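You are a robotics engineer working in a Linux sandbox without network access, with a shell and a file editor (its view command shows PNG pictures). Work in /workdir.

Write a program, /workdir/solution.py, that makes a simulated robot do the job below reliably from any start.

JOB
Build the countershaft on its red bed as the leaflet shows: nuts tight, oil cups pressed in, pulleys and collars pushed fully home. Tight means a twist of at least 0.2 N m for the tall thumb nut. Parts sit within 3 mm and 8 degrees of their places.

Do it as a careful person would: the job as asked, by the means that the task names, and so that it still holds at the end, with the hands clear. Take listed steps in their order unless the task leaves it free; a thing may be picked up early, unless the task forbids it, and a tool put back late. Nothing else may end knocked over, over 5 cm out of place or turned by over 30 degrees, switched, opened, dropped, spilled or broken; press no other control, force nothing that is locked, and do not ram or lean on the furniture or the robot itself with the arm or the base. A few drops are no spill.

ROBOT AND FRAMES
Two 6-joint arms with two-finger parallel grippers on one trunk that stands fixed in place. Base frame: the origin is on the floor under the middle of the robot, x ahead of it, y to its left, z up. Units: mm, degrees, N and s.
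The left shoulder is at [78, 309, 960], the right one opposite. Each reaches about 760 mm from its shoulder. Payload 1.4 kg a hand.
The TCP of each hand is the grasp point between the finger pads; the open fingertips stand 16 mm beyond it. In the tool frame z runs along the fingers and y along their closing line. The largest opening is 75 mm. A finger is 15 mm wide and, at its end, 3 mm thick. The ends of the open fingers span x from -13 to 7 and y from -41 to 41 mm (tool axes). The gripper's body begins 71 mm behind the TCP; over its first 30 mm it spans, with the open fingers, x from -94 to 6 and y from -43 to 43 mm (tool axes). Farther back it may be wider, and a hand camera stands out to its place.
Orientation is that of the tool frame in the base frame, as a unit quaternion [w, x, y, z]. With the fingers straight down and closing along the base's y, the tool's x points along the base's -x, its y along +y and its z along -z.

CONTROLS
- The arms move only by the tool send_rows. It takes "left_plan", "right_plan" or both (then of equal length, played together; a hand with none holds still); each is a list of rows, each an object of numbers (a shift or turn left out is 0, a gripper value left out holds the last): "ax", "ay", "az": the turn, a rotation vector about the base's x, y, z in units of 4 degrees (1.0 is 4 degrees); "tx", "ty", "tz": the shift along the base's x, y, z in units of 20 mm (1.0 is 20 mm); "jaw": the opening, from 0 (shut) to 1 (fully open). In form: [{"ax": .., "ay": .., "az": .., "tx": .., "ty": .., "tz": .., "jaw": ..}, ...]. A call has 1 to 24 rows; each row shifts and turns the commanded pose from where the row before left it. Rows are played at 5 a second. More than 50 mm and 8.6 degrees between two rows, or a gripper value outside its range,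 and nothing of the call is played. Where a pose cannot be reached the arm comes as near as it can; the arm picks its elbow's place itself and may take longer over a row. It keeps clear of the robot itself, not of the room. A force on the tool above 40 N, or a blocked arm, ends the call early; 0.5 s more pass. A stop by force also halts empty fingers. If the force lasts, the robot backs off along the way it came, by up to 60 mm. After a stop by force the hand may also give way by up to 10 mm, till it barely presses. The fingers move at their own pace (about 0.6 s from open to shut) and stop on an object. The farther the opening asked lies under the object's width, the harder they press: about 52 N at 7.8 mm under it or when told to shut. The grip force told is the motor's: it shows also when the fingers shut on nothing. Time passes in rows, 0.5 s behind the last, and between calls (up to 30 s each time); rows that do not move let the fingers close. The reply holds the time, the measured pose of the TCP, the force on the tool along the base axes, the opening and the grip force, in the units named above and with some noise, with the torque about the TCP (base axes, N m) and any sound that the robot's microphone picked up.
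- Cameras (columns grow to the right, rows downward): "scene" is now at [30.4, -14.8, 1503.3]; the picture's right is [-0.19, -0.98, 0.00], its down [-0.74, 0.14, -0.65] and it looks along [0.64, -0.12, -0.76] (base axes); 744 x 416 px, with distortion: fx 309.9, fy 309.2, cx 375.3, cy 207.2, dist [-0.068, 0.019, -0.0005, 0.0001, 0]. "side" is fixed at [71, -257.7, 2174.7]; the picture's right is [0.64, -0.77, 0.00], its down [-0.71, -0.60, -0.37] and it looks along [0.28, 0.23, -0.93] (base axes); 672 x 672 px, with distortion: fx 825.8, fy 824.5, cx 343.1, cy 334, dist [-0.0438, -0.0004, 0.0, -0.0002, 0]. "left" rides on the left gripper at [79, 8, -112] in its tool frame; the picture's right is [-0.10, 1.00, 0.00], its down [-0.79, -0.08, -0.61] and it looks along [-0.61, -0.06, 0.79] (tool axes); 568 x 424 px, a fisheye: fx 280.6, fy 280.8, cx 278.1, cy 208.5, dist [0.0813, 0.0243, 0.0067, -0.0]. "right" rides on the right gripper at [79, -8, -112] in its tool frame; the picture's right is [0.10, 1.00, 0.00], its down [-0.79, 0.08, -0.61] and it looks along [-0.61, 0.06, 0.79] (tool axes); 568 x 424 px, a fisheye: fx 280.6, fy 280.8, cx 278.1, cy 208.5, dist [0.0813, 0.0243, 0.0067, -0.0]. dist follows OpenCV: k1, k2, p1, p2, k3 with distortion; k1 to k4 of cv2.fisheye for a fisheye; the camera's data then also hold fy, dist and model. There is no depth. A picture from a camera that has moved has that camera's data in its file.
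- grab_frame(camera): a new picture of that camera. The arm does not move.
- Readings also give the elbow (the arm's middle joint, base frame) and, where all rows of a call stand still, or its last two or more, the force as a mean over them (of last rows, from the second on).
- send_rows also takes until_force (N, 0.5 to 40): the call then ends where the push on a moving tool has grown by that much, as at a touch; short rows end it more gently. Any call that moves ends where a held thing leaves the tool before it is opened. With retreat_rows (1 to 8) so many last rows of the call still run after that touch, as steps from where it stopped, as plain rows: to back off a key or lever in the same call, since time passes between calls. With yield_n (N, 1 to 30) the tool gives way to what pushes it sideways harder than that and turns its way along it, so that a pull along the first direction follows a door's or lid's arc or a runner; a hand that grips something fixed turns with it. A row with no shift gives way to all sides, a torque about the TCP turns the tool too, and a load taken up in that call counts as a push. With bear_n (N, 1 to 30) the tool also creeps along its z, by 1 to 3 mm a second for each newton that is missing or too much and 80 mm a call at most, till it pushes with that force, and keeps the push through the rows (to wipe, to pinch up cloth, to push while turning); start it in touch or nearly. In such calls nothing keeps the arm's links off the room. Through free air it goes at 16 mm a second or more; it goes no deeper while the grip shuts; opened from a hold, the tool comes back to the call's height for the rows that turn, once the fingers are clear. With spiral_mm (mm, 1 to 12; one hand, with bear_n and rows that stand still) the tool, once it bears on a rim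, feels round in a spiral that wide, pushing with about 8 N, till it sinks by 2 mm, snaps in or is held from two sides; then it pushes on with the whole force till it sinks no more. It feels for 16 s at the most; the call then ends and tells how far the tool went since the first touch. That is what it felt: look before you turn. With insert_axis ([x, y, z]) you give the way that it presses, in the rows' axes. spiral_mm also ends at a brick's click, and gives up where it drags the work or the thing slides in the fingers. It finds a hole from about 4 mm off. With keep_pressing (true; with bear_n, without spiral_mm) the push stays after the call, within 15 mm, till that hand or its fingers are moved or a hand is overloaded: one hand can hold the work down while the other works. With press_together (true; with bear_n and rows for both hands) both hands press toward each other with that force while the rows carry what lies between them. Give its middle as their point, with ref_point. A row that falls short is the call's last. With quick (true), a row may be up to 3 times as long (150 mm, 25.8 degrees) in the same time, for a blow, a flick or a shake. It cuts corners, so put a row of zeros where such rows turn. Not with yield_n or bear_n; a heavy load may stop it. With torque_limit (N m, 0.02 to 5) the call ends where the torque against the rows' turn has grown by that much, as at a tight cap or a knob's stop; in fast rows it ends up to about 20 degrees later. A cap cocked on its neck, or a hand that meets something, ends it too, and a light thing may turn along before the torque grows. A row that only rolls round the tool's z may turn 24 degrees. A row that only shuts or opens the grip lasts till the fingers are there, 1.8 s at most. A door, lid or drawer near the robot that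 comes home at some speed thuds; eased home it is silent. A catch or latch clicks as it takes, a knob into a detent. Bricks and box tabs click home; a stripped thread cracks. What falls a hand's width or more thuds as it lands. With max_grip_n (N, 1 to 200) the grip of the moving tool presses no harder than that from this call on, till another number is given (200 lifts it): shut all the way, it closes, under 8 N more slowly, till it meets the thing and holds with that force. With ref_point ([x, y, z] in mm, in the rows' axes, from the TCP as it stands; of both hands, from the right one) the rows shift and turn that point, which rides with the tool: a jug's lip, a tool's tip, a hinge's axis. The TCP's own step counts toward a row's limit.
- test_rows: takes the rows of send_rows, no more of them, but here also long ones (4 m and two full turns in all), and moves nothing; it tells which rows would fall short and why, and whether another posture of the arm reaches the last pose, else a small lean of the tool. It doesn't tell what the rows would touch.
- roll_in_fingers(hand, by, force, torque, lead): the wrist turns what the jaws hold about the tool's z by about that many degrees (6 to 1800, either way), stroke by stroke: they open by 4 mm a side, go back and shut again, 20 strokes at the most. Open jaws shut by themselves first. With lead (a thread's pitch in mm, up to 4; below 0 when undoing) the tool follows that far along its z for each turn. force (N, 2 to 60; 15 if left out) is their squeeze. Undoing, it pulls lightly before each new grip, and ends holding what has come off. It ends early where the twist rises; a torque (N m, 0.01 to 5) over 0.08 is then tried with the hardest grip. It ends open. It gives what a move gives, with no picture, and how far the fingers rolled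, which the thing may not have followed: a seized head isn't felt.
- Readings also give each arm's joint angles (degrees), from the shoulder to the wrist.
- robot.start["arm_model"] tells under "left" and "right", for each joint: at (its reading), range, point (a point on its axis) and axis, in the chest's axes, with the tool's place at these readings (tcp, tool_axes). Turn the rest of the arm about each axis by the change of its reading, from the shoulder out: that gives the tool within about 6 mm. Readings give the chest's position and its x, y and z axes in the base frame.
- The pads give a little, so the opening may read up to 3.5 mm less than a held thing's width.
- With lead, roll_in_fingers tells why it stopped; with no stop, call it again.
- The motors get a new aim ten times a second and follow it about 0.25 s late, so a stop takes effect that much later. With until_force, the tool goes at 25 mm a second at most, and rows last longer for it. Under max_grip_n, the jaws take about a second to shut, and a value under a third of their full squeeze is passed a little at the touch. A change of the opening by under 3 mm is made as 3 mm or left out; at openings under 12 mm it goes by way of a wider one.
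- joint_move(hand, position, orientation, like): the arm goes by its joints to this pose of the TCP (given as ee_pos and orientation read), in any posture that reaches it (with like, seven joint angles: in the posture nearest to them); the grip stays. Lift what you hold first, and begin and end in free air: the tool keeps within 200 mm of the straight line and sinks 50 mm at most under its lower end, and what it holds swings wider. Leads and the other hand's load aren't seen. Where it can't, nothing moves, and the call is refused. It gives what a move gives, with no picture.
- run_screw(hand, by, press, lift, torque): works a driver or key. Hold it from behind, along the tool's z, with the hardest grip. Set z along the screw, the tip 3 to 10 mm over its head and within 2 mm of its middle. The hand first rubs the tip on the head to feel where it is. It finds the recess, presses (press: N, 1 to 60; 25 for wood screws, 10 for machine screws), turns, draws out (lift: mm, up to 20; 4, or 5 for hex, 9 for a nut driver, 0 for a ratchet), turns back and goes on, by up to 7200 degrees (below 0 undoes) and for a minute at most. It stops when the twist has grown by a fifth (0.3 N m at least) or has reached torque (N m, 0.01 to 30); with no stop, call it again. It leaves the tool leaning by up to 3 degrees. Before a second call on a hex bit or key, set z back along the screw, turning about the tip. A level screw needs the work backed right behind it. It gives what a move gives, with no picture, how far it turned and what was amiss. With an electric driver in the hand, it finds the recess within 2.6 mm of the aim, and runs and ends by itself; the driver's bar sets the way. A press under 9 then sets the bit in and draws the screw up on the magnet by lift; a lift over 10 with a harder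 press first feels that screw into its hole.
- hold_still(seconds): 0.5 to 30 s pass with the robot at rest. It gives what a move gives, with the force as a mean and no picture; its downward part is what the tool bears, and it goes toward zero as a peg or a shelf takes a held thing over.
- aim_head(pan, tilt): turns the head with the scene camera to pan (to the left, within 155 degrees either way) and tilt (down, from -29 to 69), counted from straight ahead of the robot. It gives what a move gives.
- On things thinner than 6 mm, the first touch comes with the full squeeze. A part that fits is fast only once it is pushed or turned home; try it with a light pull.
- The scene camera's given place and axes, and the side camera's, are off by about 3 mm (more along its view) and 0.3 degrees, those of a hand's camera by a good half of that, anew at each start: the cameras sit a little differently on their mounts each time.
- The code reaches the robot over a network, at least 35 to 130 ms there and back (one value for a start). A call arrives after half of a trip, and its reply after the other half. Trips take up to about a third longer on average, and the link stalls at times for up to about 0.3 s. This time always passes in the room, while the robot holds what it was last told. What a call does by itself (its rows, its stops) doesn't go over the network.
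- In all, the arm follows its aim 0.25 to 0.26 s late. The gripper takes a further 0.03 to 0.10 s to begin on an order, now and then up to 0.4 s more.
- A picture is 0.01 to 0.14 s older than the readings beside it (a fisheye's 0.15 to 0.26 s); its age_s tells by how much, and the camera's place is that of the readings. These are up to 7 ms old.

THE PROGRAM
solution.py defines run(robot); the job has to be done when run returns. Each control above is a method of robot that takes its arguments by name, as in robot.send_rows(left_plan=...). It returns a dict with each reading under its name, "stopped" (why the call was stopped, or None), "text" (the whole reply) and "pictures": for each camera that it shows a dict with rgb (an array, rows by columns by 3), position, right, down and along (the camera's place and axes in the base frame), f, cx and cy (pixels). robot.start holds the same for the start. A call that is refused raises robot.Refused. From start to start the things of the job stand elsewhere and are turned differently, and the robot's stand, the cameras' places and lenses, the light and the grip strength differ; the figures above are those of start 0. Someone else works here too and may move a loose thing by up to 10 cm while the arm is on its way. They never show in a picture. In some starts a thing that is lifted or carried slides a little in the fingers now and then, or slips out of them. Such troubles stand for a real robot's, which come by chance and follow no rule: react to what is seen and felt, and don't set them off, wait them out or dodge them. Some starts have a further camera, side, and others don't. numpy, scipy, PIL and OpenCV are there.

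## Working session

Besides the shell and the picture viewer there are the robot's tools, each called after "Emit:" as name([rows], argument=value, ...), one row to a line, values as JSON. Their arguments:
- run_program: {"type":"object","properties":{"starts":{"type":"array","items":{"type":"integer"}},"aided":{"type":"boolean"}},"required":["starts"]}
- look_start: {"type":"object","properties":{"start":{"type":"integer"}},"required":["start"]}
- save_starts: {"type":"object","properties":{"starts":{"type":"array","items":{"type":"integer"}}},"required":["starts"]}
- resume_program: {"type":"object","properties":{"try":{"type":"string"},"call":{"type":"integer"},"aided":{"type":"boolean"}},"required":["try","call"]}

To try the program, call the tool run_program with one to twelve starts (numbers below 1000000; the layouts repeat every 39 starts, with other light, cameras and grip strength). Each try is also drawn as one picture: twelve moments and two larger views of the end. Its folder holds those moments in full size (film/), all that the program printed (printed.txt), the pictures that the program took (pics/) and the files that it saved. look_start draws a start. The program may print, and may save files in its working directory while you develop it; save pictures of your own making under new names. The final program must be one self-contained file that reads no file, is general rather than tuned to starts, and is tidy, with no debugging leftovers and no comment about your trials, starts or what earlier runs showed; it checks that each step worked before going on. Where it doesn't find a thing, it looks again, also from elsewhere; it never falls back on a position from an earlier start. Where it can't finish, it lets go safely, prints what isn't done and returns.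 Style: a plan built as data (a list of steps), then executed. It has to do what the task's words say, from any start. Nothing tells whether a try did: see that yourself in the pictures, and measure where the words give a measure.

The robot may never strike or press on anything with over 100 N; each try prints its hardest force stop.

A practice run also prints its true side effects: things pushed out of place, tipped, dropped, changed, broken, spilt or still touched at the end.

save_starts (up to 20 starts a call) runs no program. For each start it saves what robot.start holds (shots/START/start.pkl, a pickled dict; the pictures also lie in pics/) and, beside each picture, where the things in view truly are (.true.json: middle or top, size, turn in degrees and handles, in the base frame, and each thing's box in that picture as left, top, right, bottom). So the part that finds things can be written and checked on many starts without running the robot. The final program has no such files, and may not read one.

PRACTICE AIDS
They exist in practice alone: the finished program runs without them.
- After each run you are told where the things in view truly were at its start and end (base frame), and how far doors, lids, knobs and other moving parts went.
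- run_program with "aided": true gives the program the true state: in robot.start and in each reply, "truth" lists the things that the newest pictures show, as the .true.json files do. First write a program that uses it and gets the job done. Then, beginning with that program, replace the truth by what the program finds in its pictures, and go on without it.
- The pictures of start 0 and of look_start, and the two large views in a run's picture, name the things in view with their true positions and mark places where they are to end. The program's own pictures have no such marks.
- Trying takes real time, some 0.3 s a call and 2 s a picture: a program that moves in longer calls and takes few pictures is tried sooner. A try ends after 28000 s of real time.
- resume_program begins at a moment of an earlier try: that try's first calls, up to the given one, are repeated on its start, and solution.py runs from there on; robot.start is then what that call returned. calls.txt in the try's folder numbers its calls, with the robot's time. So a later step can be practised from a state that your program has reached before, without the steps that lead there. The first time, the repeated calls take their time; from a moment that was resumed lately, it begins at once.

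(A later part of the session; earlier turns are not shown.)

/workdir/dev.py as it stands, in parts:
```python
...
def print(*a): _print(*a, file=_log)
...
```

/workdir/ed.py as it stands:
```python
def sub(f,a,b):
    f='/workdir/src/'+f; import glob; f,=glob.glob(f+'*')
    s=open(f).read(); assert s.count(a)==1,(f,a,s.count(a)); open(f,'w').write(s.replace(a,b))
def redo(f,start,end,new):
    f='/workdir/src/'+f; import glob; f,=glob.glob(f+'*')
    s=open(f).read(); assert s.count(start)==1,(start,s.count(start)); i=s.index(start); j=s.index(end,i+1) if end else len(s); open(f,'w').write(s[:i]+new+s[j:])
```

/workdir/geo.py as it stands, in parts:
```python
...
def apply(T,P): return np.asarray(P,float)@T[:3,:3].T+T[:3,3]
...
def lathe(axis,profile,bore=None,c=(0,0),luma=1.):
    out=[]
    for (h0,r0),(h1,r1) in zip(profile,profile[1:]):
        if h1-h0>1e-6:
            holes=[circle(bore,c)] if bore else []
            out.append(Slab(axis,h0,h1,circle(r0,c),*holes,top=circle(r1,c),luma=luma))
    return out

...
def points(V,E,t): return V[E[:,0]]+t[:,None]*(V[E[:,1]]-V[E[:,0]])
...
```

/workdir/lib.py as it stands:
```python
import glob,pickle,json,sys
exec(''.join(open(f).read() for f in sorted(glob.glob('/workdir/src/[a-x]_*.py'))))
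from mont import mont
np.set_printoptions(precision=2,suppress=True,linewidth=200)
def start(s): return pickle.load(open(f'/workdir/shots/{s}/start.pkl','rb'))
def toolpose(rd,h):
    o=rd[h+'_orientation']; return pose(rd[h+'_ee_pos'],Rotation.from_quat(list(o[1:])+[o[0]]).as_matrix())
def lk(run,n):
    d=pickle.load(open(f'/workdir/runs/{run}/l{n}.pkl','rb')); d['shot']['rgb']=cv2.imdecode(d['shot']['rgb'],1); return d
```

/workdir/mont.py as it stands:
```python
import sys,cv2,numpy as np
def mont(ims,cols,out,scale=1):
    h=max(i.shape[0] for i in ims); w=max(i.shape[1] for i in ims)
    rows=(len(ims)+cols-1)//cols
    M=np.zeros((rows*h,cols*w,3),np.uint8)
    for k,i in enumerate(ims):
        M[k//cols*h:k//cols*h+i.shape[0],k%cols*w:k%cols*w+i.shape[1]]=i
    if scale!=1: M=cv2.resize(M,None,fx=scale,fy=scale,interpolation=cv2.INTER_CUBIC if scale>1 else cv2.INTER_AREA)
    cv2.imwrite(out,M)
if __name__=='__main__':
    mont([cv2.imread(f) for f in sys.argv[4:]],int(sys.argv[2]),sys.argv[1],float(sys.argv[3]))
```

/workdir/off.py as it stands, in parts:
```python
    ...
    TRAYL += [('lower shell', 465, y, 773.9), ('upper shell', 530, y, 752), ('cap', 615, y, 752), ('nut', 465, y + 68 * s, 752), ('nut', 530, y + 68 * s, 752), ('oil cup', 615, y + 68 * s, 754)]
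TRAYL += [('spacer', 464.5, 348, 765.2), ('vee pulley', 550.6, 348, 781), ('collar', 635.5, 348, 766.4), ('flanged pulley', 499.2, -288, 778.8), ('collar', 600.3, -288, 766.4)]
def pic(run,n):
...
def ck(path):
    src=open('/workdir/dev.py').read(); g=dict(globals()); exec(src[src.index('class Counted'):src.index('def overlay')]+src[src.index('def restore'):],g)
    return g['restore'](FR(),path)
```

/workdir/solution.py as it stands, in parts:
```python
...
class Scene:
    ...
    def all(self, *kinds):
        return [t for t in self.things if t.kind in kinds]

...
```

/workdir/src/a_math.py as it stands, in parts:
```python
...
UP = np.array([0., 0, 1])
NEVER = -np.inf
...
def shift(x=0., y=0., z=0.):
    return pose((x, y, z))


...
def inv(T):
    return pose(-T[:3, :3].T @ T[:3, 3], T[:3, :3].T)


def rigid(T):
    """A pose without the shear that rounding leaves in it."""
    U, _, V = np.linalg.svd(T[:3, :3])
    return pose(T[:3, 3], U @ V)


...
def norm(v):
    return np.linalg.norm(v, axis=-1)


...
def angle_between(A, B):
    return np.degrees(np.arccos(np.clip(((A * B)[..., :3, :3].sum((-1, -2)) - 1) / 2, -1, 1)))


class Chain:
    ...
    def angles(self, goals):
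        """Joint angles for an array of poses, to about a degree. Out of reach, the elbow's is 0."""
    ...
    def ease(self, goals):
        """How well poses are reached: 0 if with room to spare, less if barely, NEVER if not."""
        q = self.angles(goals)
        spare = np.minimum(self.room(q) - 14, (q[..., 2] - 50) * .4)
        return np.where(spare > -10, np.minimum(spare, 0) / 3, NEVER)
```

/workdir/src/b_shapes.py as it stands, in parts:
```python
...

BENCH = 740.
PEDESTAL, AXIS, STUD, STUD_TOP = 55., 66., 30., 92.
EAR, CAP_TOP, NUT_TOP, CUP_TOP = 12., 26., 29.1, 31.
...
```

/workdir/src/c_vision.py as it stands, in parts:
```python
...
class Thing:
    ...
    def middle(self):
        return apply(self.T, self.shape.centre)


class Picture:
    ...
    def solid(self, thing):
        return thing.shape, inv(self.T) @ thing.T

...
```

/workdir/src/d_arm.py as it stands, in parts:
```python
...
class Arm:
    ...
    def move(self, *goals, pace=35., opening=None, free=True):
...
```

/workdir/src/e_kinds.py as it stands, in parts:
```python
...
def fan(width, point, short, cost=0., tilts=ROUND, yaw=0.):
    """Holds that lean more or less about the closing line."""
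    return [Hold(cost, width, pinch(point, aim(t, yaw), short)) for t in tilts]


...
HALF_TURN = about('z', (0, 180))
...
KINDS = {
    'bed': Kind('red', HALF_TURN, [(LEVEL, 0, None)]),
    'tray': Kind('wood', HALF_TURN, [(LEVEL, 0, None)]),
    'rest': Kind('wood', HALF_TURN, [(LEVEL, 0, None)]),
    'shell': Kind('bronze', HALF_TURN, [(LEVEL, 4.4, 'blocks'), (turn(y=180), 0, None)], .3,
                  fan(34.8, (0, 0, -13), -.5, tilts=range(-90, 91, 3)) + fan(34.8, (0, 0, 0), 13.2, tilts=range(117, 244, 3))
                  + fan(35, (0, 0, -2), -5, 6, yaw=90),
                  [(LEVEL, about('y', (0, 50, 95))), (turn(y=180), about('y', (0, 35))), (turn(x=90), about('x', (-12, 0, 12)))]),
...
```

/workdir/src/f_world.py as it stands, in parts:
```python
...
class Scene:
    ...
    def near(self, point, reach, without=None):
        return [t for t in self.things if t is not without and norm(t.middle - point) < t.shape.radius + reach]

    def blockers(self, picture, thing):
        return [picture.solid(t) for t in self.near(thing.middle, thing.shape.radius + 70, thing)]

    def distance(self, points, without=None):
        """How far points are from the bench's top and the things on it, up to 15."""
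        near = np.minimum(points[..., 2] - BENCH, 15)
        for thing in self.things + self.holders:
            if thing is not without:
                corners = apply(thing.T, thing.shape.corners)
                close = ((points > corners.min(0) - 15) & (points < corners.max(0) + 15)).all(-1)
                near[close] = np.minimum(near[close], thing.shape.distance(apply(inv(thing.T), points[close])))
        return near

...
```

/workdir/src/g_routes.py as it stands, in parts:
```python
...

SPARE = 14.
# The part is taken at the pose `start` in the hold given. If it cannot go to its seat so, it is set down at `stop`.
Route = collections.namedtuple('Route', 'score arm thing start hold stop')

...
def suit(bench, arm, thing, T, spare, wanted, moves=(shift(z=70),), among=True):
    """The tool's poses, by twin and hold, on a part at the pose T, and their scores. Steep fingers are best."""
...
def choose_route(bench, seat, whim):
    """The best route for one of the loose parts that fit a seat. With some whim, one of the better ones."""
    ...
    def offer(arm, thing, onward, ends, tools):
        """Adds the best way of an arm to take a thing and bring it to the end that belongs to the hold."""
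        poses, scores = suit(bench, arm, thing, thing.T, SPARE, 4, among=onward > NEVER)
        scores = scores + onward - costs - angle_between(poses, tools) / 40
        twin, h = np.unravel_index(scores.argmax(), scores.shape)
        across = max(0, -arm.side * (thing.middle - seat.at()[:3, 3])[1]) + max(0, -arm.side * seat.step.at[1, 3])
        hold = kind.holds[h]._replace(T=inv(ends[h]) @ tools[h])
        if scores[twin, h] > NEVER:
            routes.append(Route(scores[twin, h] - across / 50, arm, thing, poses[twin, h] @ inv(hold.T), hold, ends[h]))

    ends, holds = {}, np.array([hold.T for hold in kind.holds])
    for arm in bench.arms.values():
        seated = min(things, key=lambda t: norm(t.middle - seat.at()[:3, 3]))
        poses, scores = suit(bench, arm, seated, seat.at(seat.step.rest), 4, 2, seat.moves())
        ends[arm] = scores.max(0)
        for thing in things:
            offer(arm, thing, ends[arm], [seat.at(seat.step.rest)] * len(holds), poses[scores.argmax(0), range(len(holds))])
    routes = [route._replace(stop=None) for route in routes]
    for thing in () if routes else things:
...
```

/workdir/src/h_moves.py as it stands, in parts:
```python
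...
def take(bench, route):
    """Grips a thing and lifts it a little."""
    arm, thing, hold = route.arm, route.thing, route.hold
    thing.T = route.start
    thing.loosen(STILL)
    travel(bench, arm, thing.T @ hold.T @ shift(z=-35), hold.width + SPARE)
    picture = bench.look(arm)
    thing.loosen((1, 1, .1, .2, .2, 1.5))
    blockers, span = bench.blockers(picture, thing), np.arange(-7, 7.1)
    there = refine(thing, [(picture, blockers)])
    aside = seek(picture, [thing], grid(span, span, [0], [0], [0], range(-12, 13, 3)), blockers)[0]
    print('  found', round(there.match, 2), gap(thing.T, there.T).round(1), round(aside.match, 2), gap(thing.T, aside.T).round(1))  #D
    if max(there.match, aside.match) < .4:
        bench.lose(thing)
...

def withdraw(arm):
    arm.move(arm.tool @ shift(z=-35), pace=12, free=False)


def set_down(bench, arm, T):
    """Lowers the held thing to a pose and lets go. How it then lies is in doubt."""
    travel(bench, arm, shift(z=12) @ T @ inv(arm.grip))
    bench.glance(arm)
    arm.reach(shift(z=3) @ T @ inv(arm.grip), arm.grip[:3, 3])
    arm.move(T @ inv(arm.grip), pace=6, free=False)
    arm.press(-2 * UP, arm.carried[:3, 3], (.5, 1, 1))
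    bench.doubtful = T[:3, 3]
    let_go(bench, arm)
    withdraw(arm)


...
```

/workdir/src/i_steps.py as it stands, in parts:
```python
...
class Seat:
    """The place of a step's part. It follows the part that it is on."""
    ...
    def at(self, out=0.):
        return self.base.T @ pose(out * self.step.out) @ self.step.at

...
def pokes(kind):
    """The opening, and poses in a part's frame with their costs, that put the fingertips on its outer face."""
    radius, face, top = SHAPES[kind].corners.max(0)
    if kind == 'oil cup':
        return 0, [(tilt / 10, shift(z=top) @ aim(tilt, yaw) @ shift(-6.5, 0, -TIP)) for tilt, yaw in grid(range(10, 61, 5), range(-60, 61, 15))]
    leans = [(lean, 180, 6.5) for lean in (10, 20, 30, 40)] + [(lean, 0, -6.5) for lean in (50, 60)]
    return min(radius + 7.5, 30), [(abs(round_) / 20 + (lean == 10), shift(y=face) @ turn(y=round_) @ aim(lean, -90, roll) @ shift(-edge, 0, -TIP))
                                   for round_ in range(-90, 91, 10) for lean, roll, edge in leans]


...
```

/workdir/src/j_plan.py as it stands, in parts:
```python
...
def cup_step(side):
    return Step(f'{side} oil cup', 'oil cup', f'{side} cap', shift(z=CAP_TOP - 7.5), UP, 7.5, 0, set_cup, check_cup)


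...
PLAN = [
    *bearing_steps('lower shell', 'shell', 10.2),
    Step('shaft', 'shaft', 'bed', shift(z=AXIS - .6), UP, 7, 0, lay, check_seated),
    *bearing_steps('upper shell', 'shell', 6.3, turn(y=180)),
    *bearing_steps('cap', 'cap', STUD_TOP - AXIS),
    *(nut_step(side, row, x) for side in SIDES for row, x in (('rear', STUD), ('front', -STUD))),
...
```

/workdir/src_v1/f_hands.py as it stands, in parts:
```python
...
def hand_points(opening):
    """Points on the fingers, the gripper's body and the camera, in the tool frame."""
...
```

View /workdir/v/m.jpg

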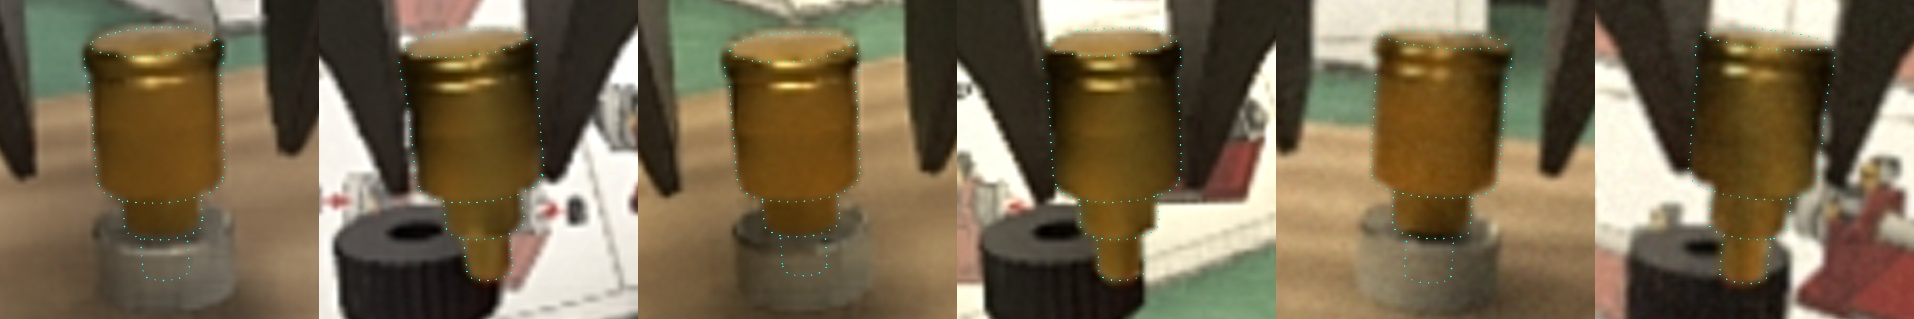

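```bash
cd /workdir; python3 - <<'E'
from ed import *
redo('b',"    'oil cup':","    'spacer'","""    'oil cup': lathe('z', [(0, 3), (6.7, 3), (6.7, 5), (12.5, 5), (12.5, 7.95), (26.8, 8.05)], rims=(True, False), matt=.5)
    + lathe('z', [(26.8, 8.5), (29.6, 8.5)], rims=(False, False), matt=.5)
    + lathe('z', [(29.6, 8.5), (30.6, 7.6)], rims=(False, True), matt=.5),
""")
sub('j',"shift(z=CAP_TOP - 7.5), UP, 7.5,","shift(z=CAP_TOP - 7), UP, 7,")
sub('f','''        return [picture.solid(t) for t in self.near(thing.middle, thing.shape.radius + 70, thing)]''',
'''        holders = [t for t in self.holders if norm(t.middle - thing.middle) < 40]
        return [picture.solid(t) for t in self.near(thing.middle, thing.shape.radius + 70, thing) + holders]''')
sub('f',"near = np.minimum(points[..., 2] - BENCH, 15)","near = np.maximum(points[..., 2] - BENCH, BENCH_EDGE - points[..., 0]).clip(max=15)")
sub('b',"BENCH = 740.","BENCH, BENCH_EDGE = 740., 365.")
sub('e',"+ fan(35, (0, 0, -2), -5, 6, yaw=90),","+ fan(35, (0, 0, -2), -5, 6, yaw=90) + fan(35, (0, 0, -2.5), 0, 8, range(165, 196, 5), 90),")
sub('g',"SPARE = 14.\n# The part is taken at the pose `start` in the hold given. If it cannot go to its seat so, it is set down at `stop`.\nRoute = collections.namedtuple('Route', 'score arm thing start hold stop')",
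"SPARE, TIGHT = 14., 7.\n# The part is taken at the pose `start` in the hold given, with the fingers wider open than it by `spare`. If it cannot\n# go to its seat so, it is set down at `stop`.\nRoute = collections.namedtuple('Route', 'score arm thing start hold spare stop')")
redo('g',"        poses, scores = suit(bench, arm, thing, thing.T, SPARE, 4, among","    ends, holds = {}",'''        across = max(0, -arm.side * (thing.middle - seat.at()[:3, 3])[1]) + max(0, -arm.side * seat.step.at[1, 3])
        for spare in (SPARE, TIGHT):
            poses, scores = suit(bench, arm, thing, thing.T, spare, 4, among=onward > NEVER)
            scores = scores + onward - costs - angle_between(poses, tools) / 40 - across / 50 - (SPARE - spare)
            twin, h = np.unravel_index(scores.argmax(), scores.shape)
            hold = kind.holds[h]._replace(T=inv(ends[h]) @ tools[h])
            if scores[twin, h] > NEVER:
                routes.append(Route(scores[twin, h], arm, thing, poses[twin, h] @ inv(hold.T), hold, spare, ends[h]))

''')
sub('h',"hold.width + SPARE","hold.width + route.spare")
redo('h','def withdraw','def set_down','''def withdraw(arm):
    """Draws the fingers back the way that they point, or else upward."""
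    goals = arm.tool @ shift(z=-35), shift(z=35) @ arm.tool
    arm.move(max(goals, key=lambda T: arm.body.ease(T) > NEVER), pace=12, free=False)


''')
E
cat > t.py <<'E'
from off import *
import lib,time
for f,k in (('runs/030_start25/t121.ck',1),('runs/030_start25/t121.ck',3)):
    b=ck(f)
    for t in b.things: t.T=rigid(t.T); t.pivot=rigid(t.pivot)
    if k==3: b.things=[t for t in b.things if not (t.kind=='shell' and t.middle[1]<-100)]
    seat=Seat(b,PLAN[k]); t0=time.time()
    try: r=choose_route(b,seat,1); print(r.score,r.arm.hand,r.spare,r.thing.middle,(r.start@r.hold.T)[:3,2],r.stop)
    except Trouble as e: print(e)
    print(time.time()-t0)
b=ck(f); t=[t for t in b.all('shell') if abs(t.middle[0]-472)<3][0]; a=b.arms['right']
for h in range(42,52):
    T=t.T@KINDS['shell'].holds[h].T
    if T[0,2]<0: T=t.T@HALF_TURN[1]@KINDS['shell'].holds[h].T
    P,be=hand_points(45); d=b.distance(apply(T,P),t)-be; print(h,T[:3,2],a.body.angles(T),a.body.ease(T),d.min(),P[d.argmin()],apply(T,P[d.argmin()]))
print(a.chain.limits)
E
python3 t.py
```

```text
-11.577562938429953 right 14.0 [ 472.51 -152.49  765.28] [ 0.91 -0.01 -0.41] None
0.6183819770812988
-17.59734087710543 left 7.0 [531.91 244.59 760.25] [ 0.66 -0.08 -0.74] None
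0.03129410743713379
42 [ 0.77 -0.01 -0.64] [ 24.74  34.64 129.1  -27.49 109.49  19.19] 0.0 4.0 [  6.5 -22.5  15.5] [ 469.14 -174.94  756.14]
43 [ 0.8  -0.01 -0.59] [ 25.28  35.46 131.48 -33.61 110.75  18.56] 0.0 4.0 [  6.5 -22.5  15.5] [ 469.41 -174.95  755.93]
44 [ 0.83 -0.01 -0.55] [ 25.83  36.64 133.63 -39.9  112.    17.83] 0.0 4.0 [  6.5 -22.5  15.5] [ 469.69 -174.95  755.74]
45 [ 0.86 -0.01 -0.51] [ 26.37  38.19 135.51 -46.33 113.22  16.99] 0.0 4.0 [  6.5 -22.5  15.5] [ 469.98 -174.95  755.56]
46 [ 0.89 -0.01 -0.46] [ 26.9   40.11 137.12 -52.9  114.41  16.05] 0.0 3.0 [  6.5 -22.5  15.5] [ 470.27 -174.96  755.39]
47 [ 0.91 -0.01 -0.41] [ 27.42  42.39 138.43 -59.58 115.55  15.01] 0.0 3.0 [  6.5 -22.5  15.5] [ 470.58 -174.96  755.24]
48 [ 0.93 -0.01 -0.37] [ 27.92  45.02 139.41 -66.33 116.64  13.86] 0.0 3.0 [  6.5 -22.5  15.5] [ 470.89 -174.97  755.11]
49 [ 0.95 -0.01 -0.32] [ 28.4   47.96 140.04 -73.1  117.65  12.6 ] 0.0 3.0 [  6.5 -22.5  15.5] [ 471.21 -174.97  755.  ]
50 [ 0.96 -0.01 -0.27] [ 28.86  51.16 140.31 -79.82 118.59  11.23] -1.9413193119999523 3.0 [  6.5 -22.5  15.5] [ 471.54 -174.97  754.9 ]
51 [ 0.98 -0.01 -0.22] [ 29.29  54.57 140.21 -86.44 119.43   9.77] -inf 3.0 [  6.5 -22.5  15.5] [ 471.87 -174.98  754.81]
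[[-148.  173.]
 [ -88.  118.]
 [   2.  175.]
 [ -88.   88.]
 [   2.  178.]
 [-118.  118.]]
```

```bash
cd /workdir; for d in runs/031_*; do echo $d $(stat -c %y $d/l1.pkl | cut -c12-19) $(stat -c %y $d/stock.ck | cut -c12-19) $(grep CHECK $d/log.txt); done; df -h /workdir | tail -1; du -sh runs; free -m | head -2; (python3 plancheck.py $(seq 0 2 38) > /tmp/a.txt 2>&1 & python3 plancheck.py $(seq 1 2 38) > /tmp/b.txt 2>&1; wait); cat /tmp/a.txt /tmp/b.txt | cut -c1-200
```

```text
runs/031_start1 02:51:07 02:52:05 CHECKPOINT stock call 37 clock 51.3 real 70
runs/031_start11 02:51:09 02:52:09 CHECKPOINT stock call 37 clock 52.9 real 73
runs/031_start14 02:50:37 02:51:37 CHECKPOINT stock call 37 clock 53.2 real 71
runs/031_start18 02:51:37 02:52:31 CHECKPOINT stock call 37 clock 53.9 real 66
runs/031_start2 02:51:41 02:52:33 CHECKPOINT stock call 37 clock 51.9 real 66
runs/031_start22 02:50:37 02:51:34 CHECKPOINT stock call 37 clock 51.6 real 70
runs/031_start24 02:50:38 02:51:38 CHECKPOINT stock call 37 clock 53.5 real 73
runs/031_start25 02:51:39 02:52:30 CHECKPOINT stock call 37 clock 51.5 real 64
runs/031_start30 02:51:08 02:52:07 CHECKPOINT stock call 37 clock 50.6 real 72
runs/031_start33 02:51:41 02:52:34 CHECKPOINT stock call 37 clock 53.9 real 66
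runs/031_start37 02:50:37 02:51:35 CHECKPOINT stock call 37 clock 51.2 real 70
runs/031_start5 02:51:08 02:52:07 CHECKPOINT stock call 37 clock 52.0 real 72
/dev/vda        252G  2.8G   79G   4% /
974M	runs
               total        used        free      shared  buff/cache   available
Mem:            3984         356        3471          13         381        3628
0 [587.   4.  -2.] 6s she l -4 t29/29 | she r -4 t33/33 | sha l -4 t17/33 | she l -4 t30/30 | she r -4 t30/30 | cap l -4 t33/33 | cap r -10 t51/51 | nut l -5 t40/40 swl50/102 | nut l -4 t25/25 swl34/1
2 [620.  20.   6.] 5s she l -5 t36/36 | she r -6 t42/42 | sha l -5 t17/42 | she l -5 t36/36 | she r -5 t39/39 | cap l -5 t36/36 | cap r -6 t39/39 | nut l -6 t45/45 swl52/90 | nut l -4 t29/29 swl47/120
4 [601.   6.   9.] 5s she l -5 t33/33 | she r -5 t36/36 | sha r -4 t17/33 | she l -5 t32/33 | she r -5 t36/36 | cap l -5 t36/36 | cap r -5 t36/36 | nut l -5 t40/40 swl52/102 | nut l -4 t29/29 swl38/12
6 [634.  42.   5.] 4s she l -5 t36/36 | she r -7 t48/48 | sha l -5 t17/42 | she l -5 t36/36 | she r -6 t45/45 | cap l -5 t36/36 | cap r -6 t45/45 | nut l -6 t45/45 swl52/90 | nut l -5 t35/34 swl50/120
8 [620.  14.  -1.] 5s she l -5 t36/36 | she r -5 t39/39 | sha l -5 t17/42 | she l -5 t36/36 | she r -5 t39/39 | cap l -5 t36/36 | cap r -5 t39/39 | nut l -7 t45/45 swl52/84 | nut l -5 t35/34 swl44/114
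10 [631.  16.   0.] 4s she l -5 t39/39 | she r -6 t42/42 | sha l -5 t17/42 | she l -5 t39/39 | she r -6 t42/42 | cap l -5 t39/39 | cap r -6 t42/42 | nut l -7 t50/50 swl52/78 | nut l -5 t35/34 swl50/11
12 [637.  33.  -4.] 5s she l -5 t39/39 | she r -7 t48/48 | sha l -5 t10/40 | she l -5 t39/39 | she r -6 t45/45 | cap l -5 t39/39 | cap r -6 t45/45 | nut l -7 t50/50 swl52/78 | nut l -5 t35/34 swl50/11
14 [588.   6.  -3.] 5s she l -4 t29/29 | she r -4 t33/33 | sha l -4 t17/33 | she l -4 t30/30 | she r -4 t33/33 | cap l -4 t33/33 | cap r -10 t51/51 | nut l -6 t40/40 swl52/102 | nut l -4 t25/25 swl38/
16 [621.  56.  16.] 5s she l -5 t33/33 | she r -7 t45/45 | sha r -5 t17/42 | she l -5 t33/33 | she r -6 t45/45 | cap l -6 t45/45 | cap r -6 t45/45 | nut l -5 t40/40 swl50/102 | nut l -4 t25/25 swl38/1
18 [640.  45. -32.] 4s she l -7 t45/45 | she l* -12 t48/48 | sha l -7 t10/40 | she l -7 t42/42 | she l* -16 t54/54 | cap l -7 t42/42 | cap r -26 t39/39 STOP [529.  52. 740.] | cap l -8 t39/39 | nut l 
20 [628.  -1.   9.] 5s she l -6 t42/42 | she r -6 t39/39 | sha l -5 t17/42 | she l -6 t39/39 | she r -5 t39/39 | cap l -6 t42/42 | cap r -6 t39/39 | nut l -7 t45/45 swl52/84 | nut l -5 t35/34 swl50/11
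22 [634.  41. -19.] 4s she l -6 t39/39 | she r -8 t51/51 | sha l -4 t14/33 | she l -6 t39/39 | she r -8 t48/48 | cap l -6 t39/39 | cap r -8 t51/51 | nut l -7 t50/50 swl58/84 | nut l -5 t35/34 swl50/10
24 [608.  14. -13.] 5s she l -5 t36/36 | she r -6 t39/39 | sha l -4 t14/33 | she l -5 t36/36 | she r -6 t39/39 | cap l -5 t36/36 | cap r -6 t39/39 | nut l -7 t50/50 swl52/84 | nut l -5 t29/29 swl44/11
26 [606.  48.   8.] 5s she l -4 t29/29 | she r -6 t42/42 | sha l -4 t17/33 | she l -4 t30/30 | she r -6 t39/39 | cap l -5 t39/39 | cap r -6 t42/42 | nut l -6 t40/40 swl52/108 | nut l -4 t25/25 swl32/1
28 [614.  16.  10.] 5s she l -5 t36/36 | she r -5 t39/39 | sha l -5 t17/42 | she l -5 t36/36 | she r -5 t39/39 | cap l -5 t36/36 | cap r -5 t39/39 | nut l -6 t40/40 swl50/96 | nut l -4 t29/29 swl41/11
30 [594.  62.   7.] 6s she l -4 t27/27 | she r -6 t42/42 | sha l -4 t17/24 | she l -4 t27/27 | she r -6 t39/39 | cap r -10 t51/51 | cap l -27 t24/24 STOP [455.  48. 751.] | cap r -7 t42/42 | nut l -5 
32 [617.   5. -14.] 5s she l -6 t39/39 | she r -6 t39/39 | sha l -4 t17/33 | she l -5 t36/36 | she r -6 t39/39 | cap l -6 t39/39 | cap r -7 t47/48 | nut l -7 t50/50 swl52/78 | nut l -5 t35/34 swl50/11
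34 [588.   4.  -5.] 5s she l -4 t29/29 | she r -5 t33/33 | sha l -4 t17/33 | she l -4 t29/30 | she r -5 t33/33 | cap l -5 t33/33 | cap r -14 t45/45 | nut l -6 t40/40 swl50/96 | nut l -4 t29/29 swl38/1
36 [616.  11. -15.] 4s she l -6 t36/36 | she r -6 t42/42 | sha l -4 t17/33 | she l -5 t36/36 | she r -6 t42/42 | cap l -5 t36/36 | cap r -6 t42/42 | nut l -7 t50/50 swl56/84 | nut l -5 t35/34 swl47/10
38 [615.   1.  -6.] 4s she l -5 t36/36 | she r -5 t39/39 | sha l -4 t10/40 | she l -5 t36/36 | she r -5 t36/36 | cap l -5 t36/36 | cap r -7 t51/51 | nut l -7 t50/50 swl52/78 | nut l -5 t35/34 swl52/12
1 [637.  26.  21.] 5s she l -6 t42/42 | she r -7 t48/48 | sha r -5 t24/42 | she l -6 t42/42 | she r -7 t45/45 | cap l -6 t42/42 | cap r -7 t45/45 | nut l -6 t45/45 swl50/90 | nut l -5 t35/34 swl47/114
3 [610.  10.   5.] 5s she l -5 t36/36 | she r -5 t36/36 | sha l -5 t17/33 | she l -5 t36/36 | she r -5 t36/36 | cap l -5 t36/36 | cap r -5 t36/36 | nut l -6 t45/45 swl52/96 | nut l -4 t29/29 swl41/120
5 [632.  40. -29.] 4s she l -6 t42/42 | she l* -11 t48/48 | sha r -7 t31/56 | she l -6 t42/42 | she r -13 t54/54 | cap l -6 t42/42 | cap r -21 t33/33 STOP [535.  66. 740.] | cap l -8 t39/39 | nut l -7
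7 [629.  14. -20.] 4s she l -6 t42/42 | she r -7 t48/48 | sha l -6 t31/48 | she l -6 t39/39 | she r -7 t48/48 | cap l -6 t39/39 | cap r -7 t48/48 | nut l -7 t55/54 swl61/84 | nut l -5 t40/40 swl52/108
9 [624.   5.  -1.] 5s she l -5 t39/39 | she r -5 t39/39 | sha l -5 t17/42 | she l -5 t39/39 | she r -5 t39/39 | cap l -5 t39/39 | cap r -5 t39/39 | nut l -7 t50/50 swl52/78 | nut l -5 t34/34 swl50/114
11 [598.  58.   0.] 5s she l -4 t27/27 | she r -6 t42/42 | sha l -4 t17/24 | she l -4 t27/27 | she r -6 t42/42 | cap l -8 t48/48 | cap r -6 t42/42 | nut l -5 t40/40 swl50/108 | nut l -3 t25/25 swl32/1
13 [596.  41.  -1.] 5s she l -4 t29/29 | she r -5 t39/39 | sha l -4 t17/33 | she l -4 t30/30 | she r -5 t39/39 | cap l -4 t29/29 | cap r -5 t39/39 | nut l -5 t40/40 swl52/108 | nut l -3 t25/25 swl29/1
15 [625.  55. -11.] 4s she l -5 t36/36 | she r -7 t51/51 | sha l -6 t31/41 | she l -5 t32/33 | she r -7 t48/48 | cap l -5 t36/36 | cap r -7 t51/51 | nut l -7 t50/50 swl56/90 | nut l -5 t35/34 swl50/12
17 [586.  58.  -2.] 5s she l -4 t24/24 | she r -5 t39/39 | sha l -4 t17/24 | she l -4 t24/24 | she r -5 t39/39 | cap l -10 t51/51 | cap r -5 t39/39 | nut l -5 t35/34 swl50/114 | nut l -3 t20/20 swl25/
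19 [634.  50.  -7.] 4s she l -5 t36/36 | she r -7 t51/51 | sha l -4 t17/33 | she l -5 t36/36 | she r -7 t48/48 | cap l -5 t36/36 | cap r -7 t48/48 | nut l -7 t50/50 swl52/78 | nut l -5 t34/34 swl52/12
21 [620.  52.  11.] 5s she l -5 t33/33 | she r -6 t45/45 | sha l -5 t17/33 | she l -5 t32/33 | she r -6 t45/45 | cap l -5 t33/33 | cap r -6 t45/45 | nut l -5 t40/40 swl52/102 | nut l -4 t29/29 swl38/1
23 [609.   7.   7.] 5s she l -5 t36/36 | she r -5 t36/36 | sha l -5 t17/42 | she l -5 t36/36 | she r -5 t36/36 | cap l -5 t36/36 | cap r -5 t36/36 | nut l -6 t40/40 swl52/96 | nut l -4 t29/29 swl38/11
25 [630.  35.  29.] 4s she l -6 t42/42 | she r -7 t48/48 | sha r -5 t17/42 | she l -6 t42/42 | she r -7 t45/45 | cap l -7 t45/45 | cap r -7 t48/48 | nut l -5 t40/40 swl52/108 | nut l -4 t29/29 swl41/1
27 [600.  21.  -3.] 5s she l -4 t33/33 | she r -5 t36/36 | sha l -4 t17/33 | she l -4 t33/33 | she r -5 t36/36 | cap l -4 t33/33 | cap r -5 t36/36 | nut l -6 t40/40 swl50/96 | nut l -4 t29/29 swl34/11
29 [591.  31.   2.] 5s she l -4 t29/29 | she r -5 t36/36 | sha l -4 t17/33 | she l -4 t27/27 | she r -5 t36/36 | cap l -4 t29/29 | cap r -5 t36/36 | nut l -5 t40/40 swl47/102 | nut l -3 t25/25 swl32/1
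31 [599.  59.  -8.] 5s she l -4 t29/29 | she r -6 t42/42 | sha l -4 t17/24 | she l -4 t30/30 | she r -6 t42/42 | cap l -5 t33/33 | cap r -6 t45/45 | nut l -6 t40/40 swl50/102 | nut l -4 t25/25 swl32/1
33 [626.  14. -19.] 4s she l -6 t39/39 | she r -7 t45/45 | sha l -4 t17/33 | she l -6 t39/39 | she r -6 t45/45 | cap l -6 t39/39 | cap r -7 t45/45 | nut l -7 t54/54 swl56/78 | nut l -5 t40/40 swl47/10
35 [633.  19.   5.] 4s she l -5 t39/39 | she r -6 t42/42 | sha l -5 t17/42 | she l -5 t39/39 | she r -6 t42/42 | cap l -5 t39/39 | cap r -6 t42/42 | nut l -7 t50/50 swl52/84 | nut l -5 t35/34 swl47/11
37 [639.  15.  16.] 4s she l -6 t42/42 | she r -6 t45/45 | sha r -5 t10/40 | she l -6 t42/42 | she r -6 t45/45 | cap l -6 t42/42 | cap r -6 t45/45 | nut l -7 t45/45 swl52/84 | nut l -5 t35/34 swl50/11
```

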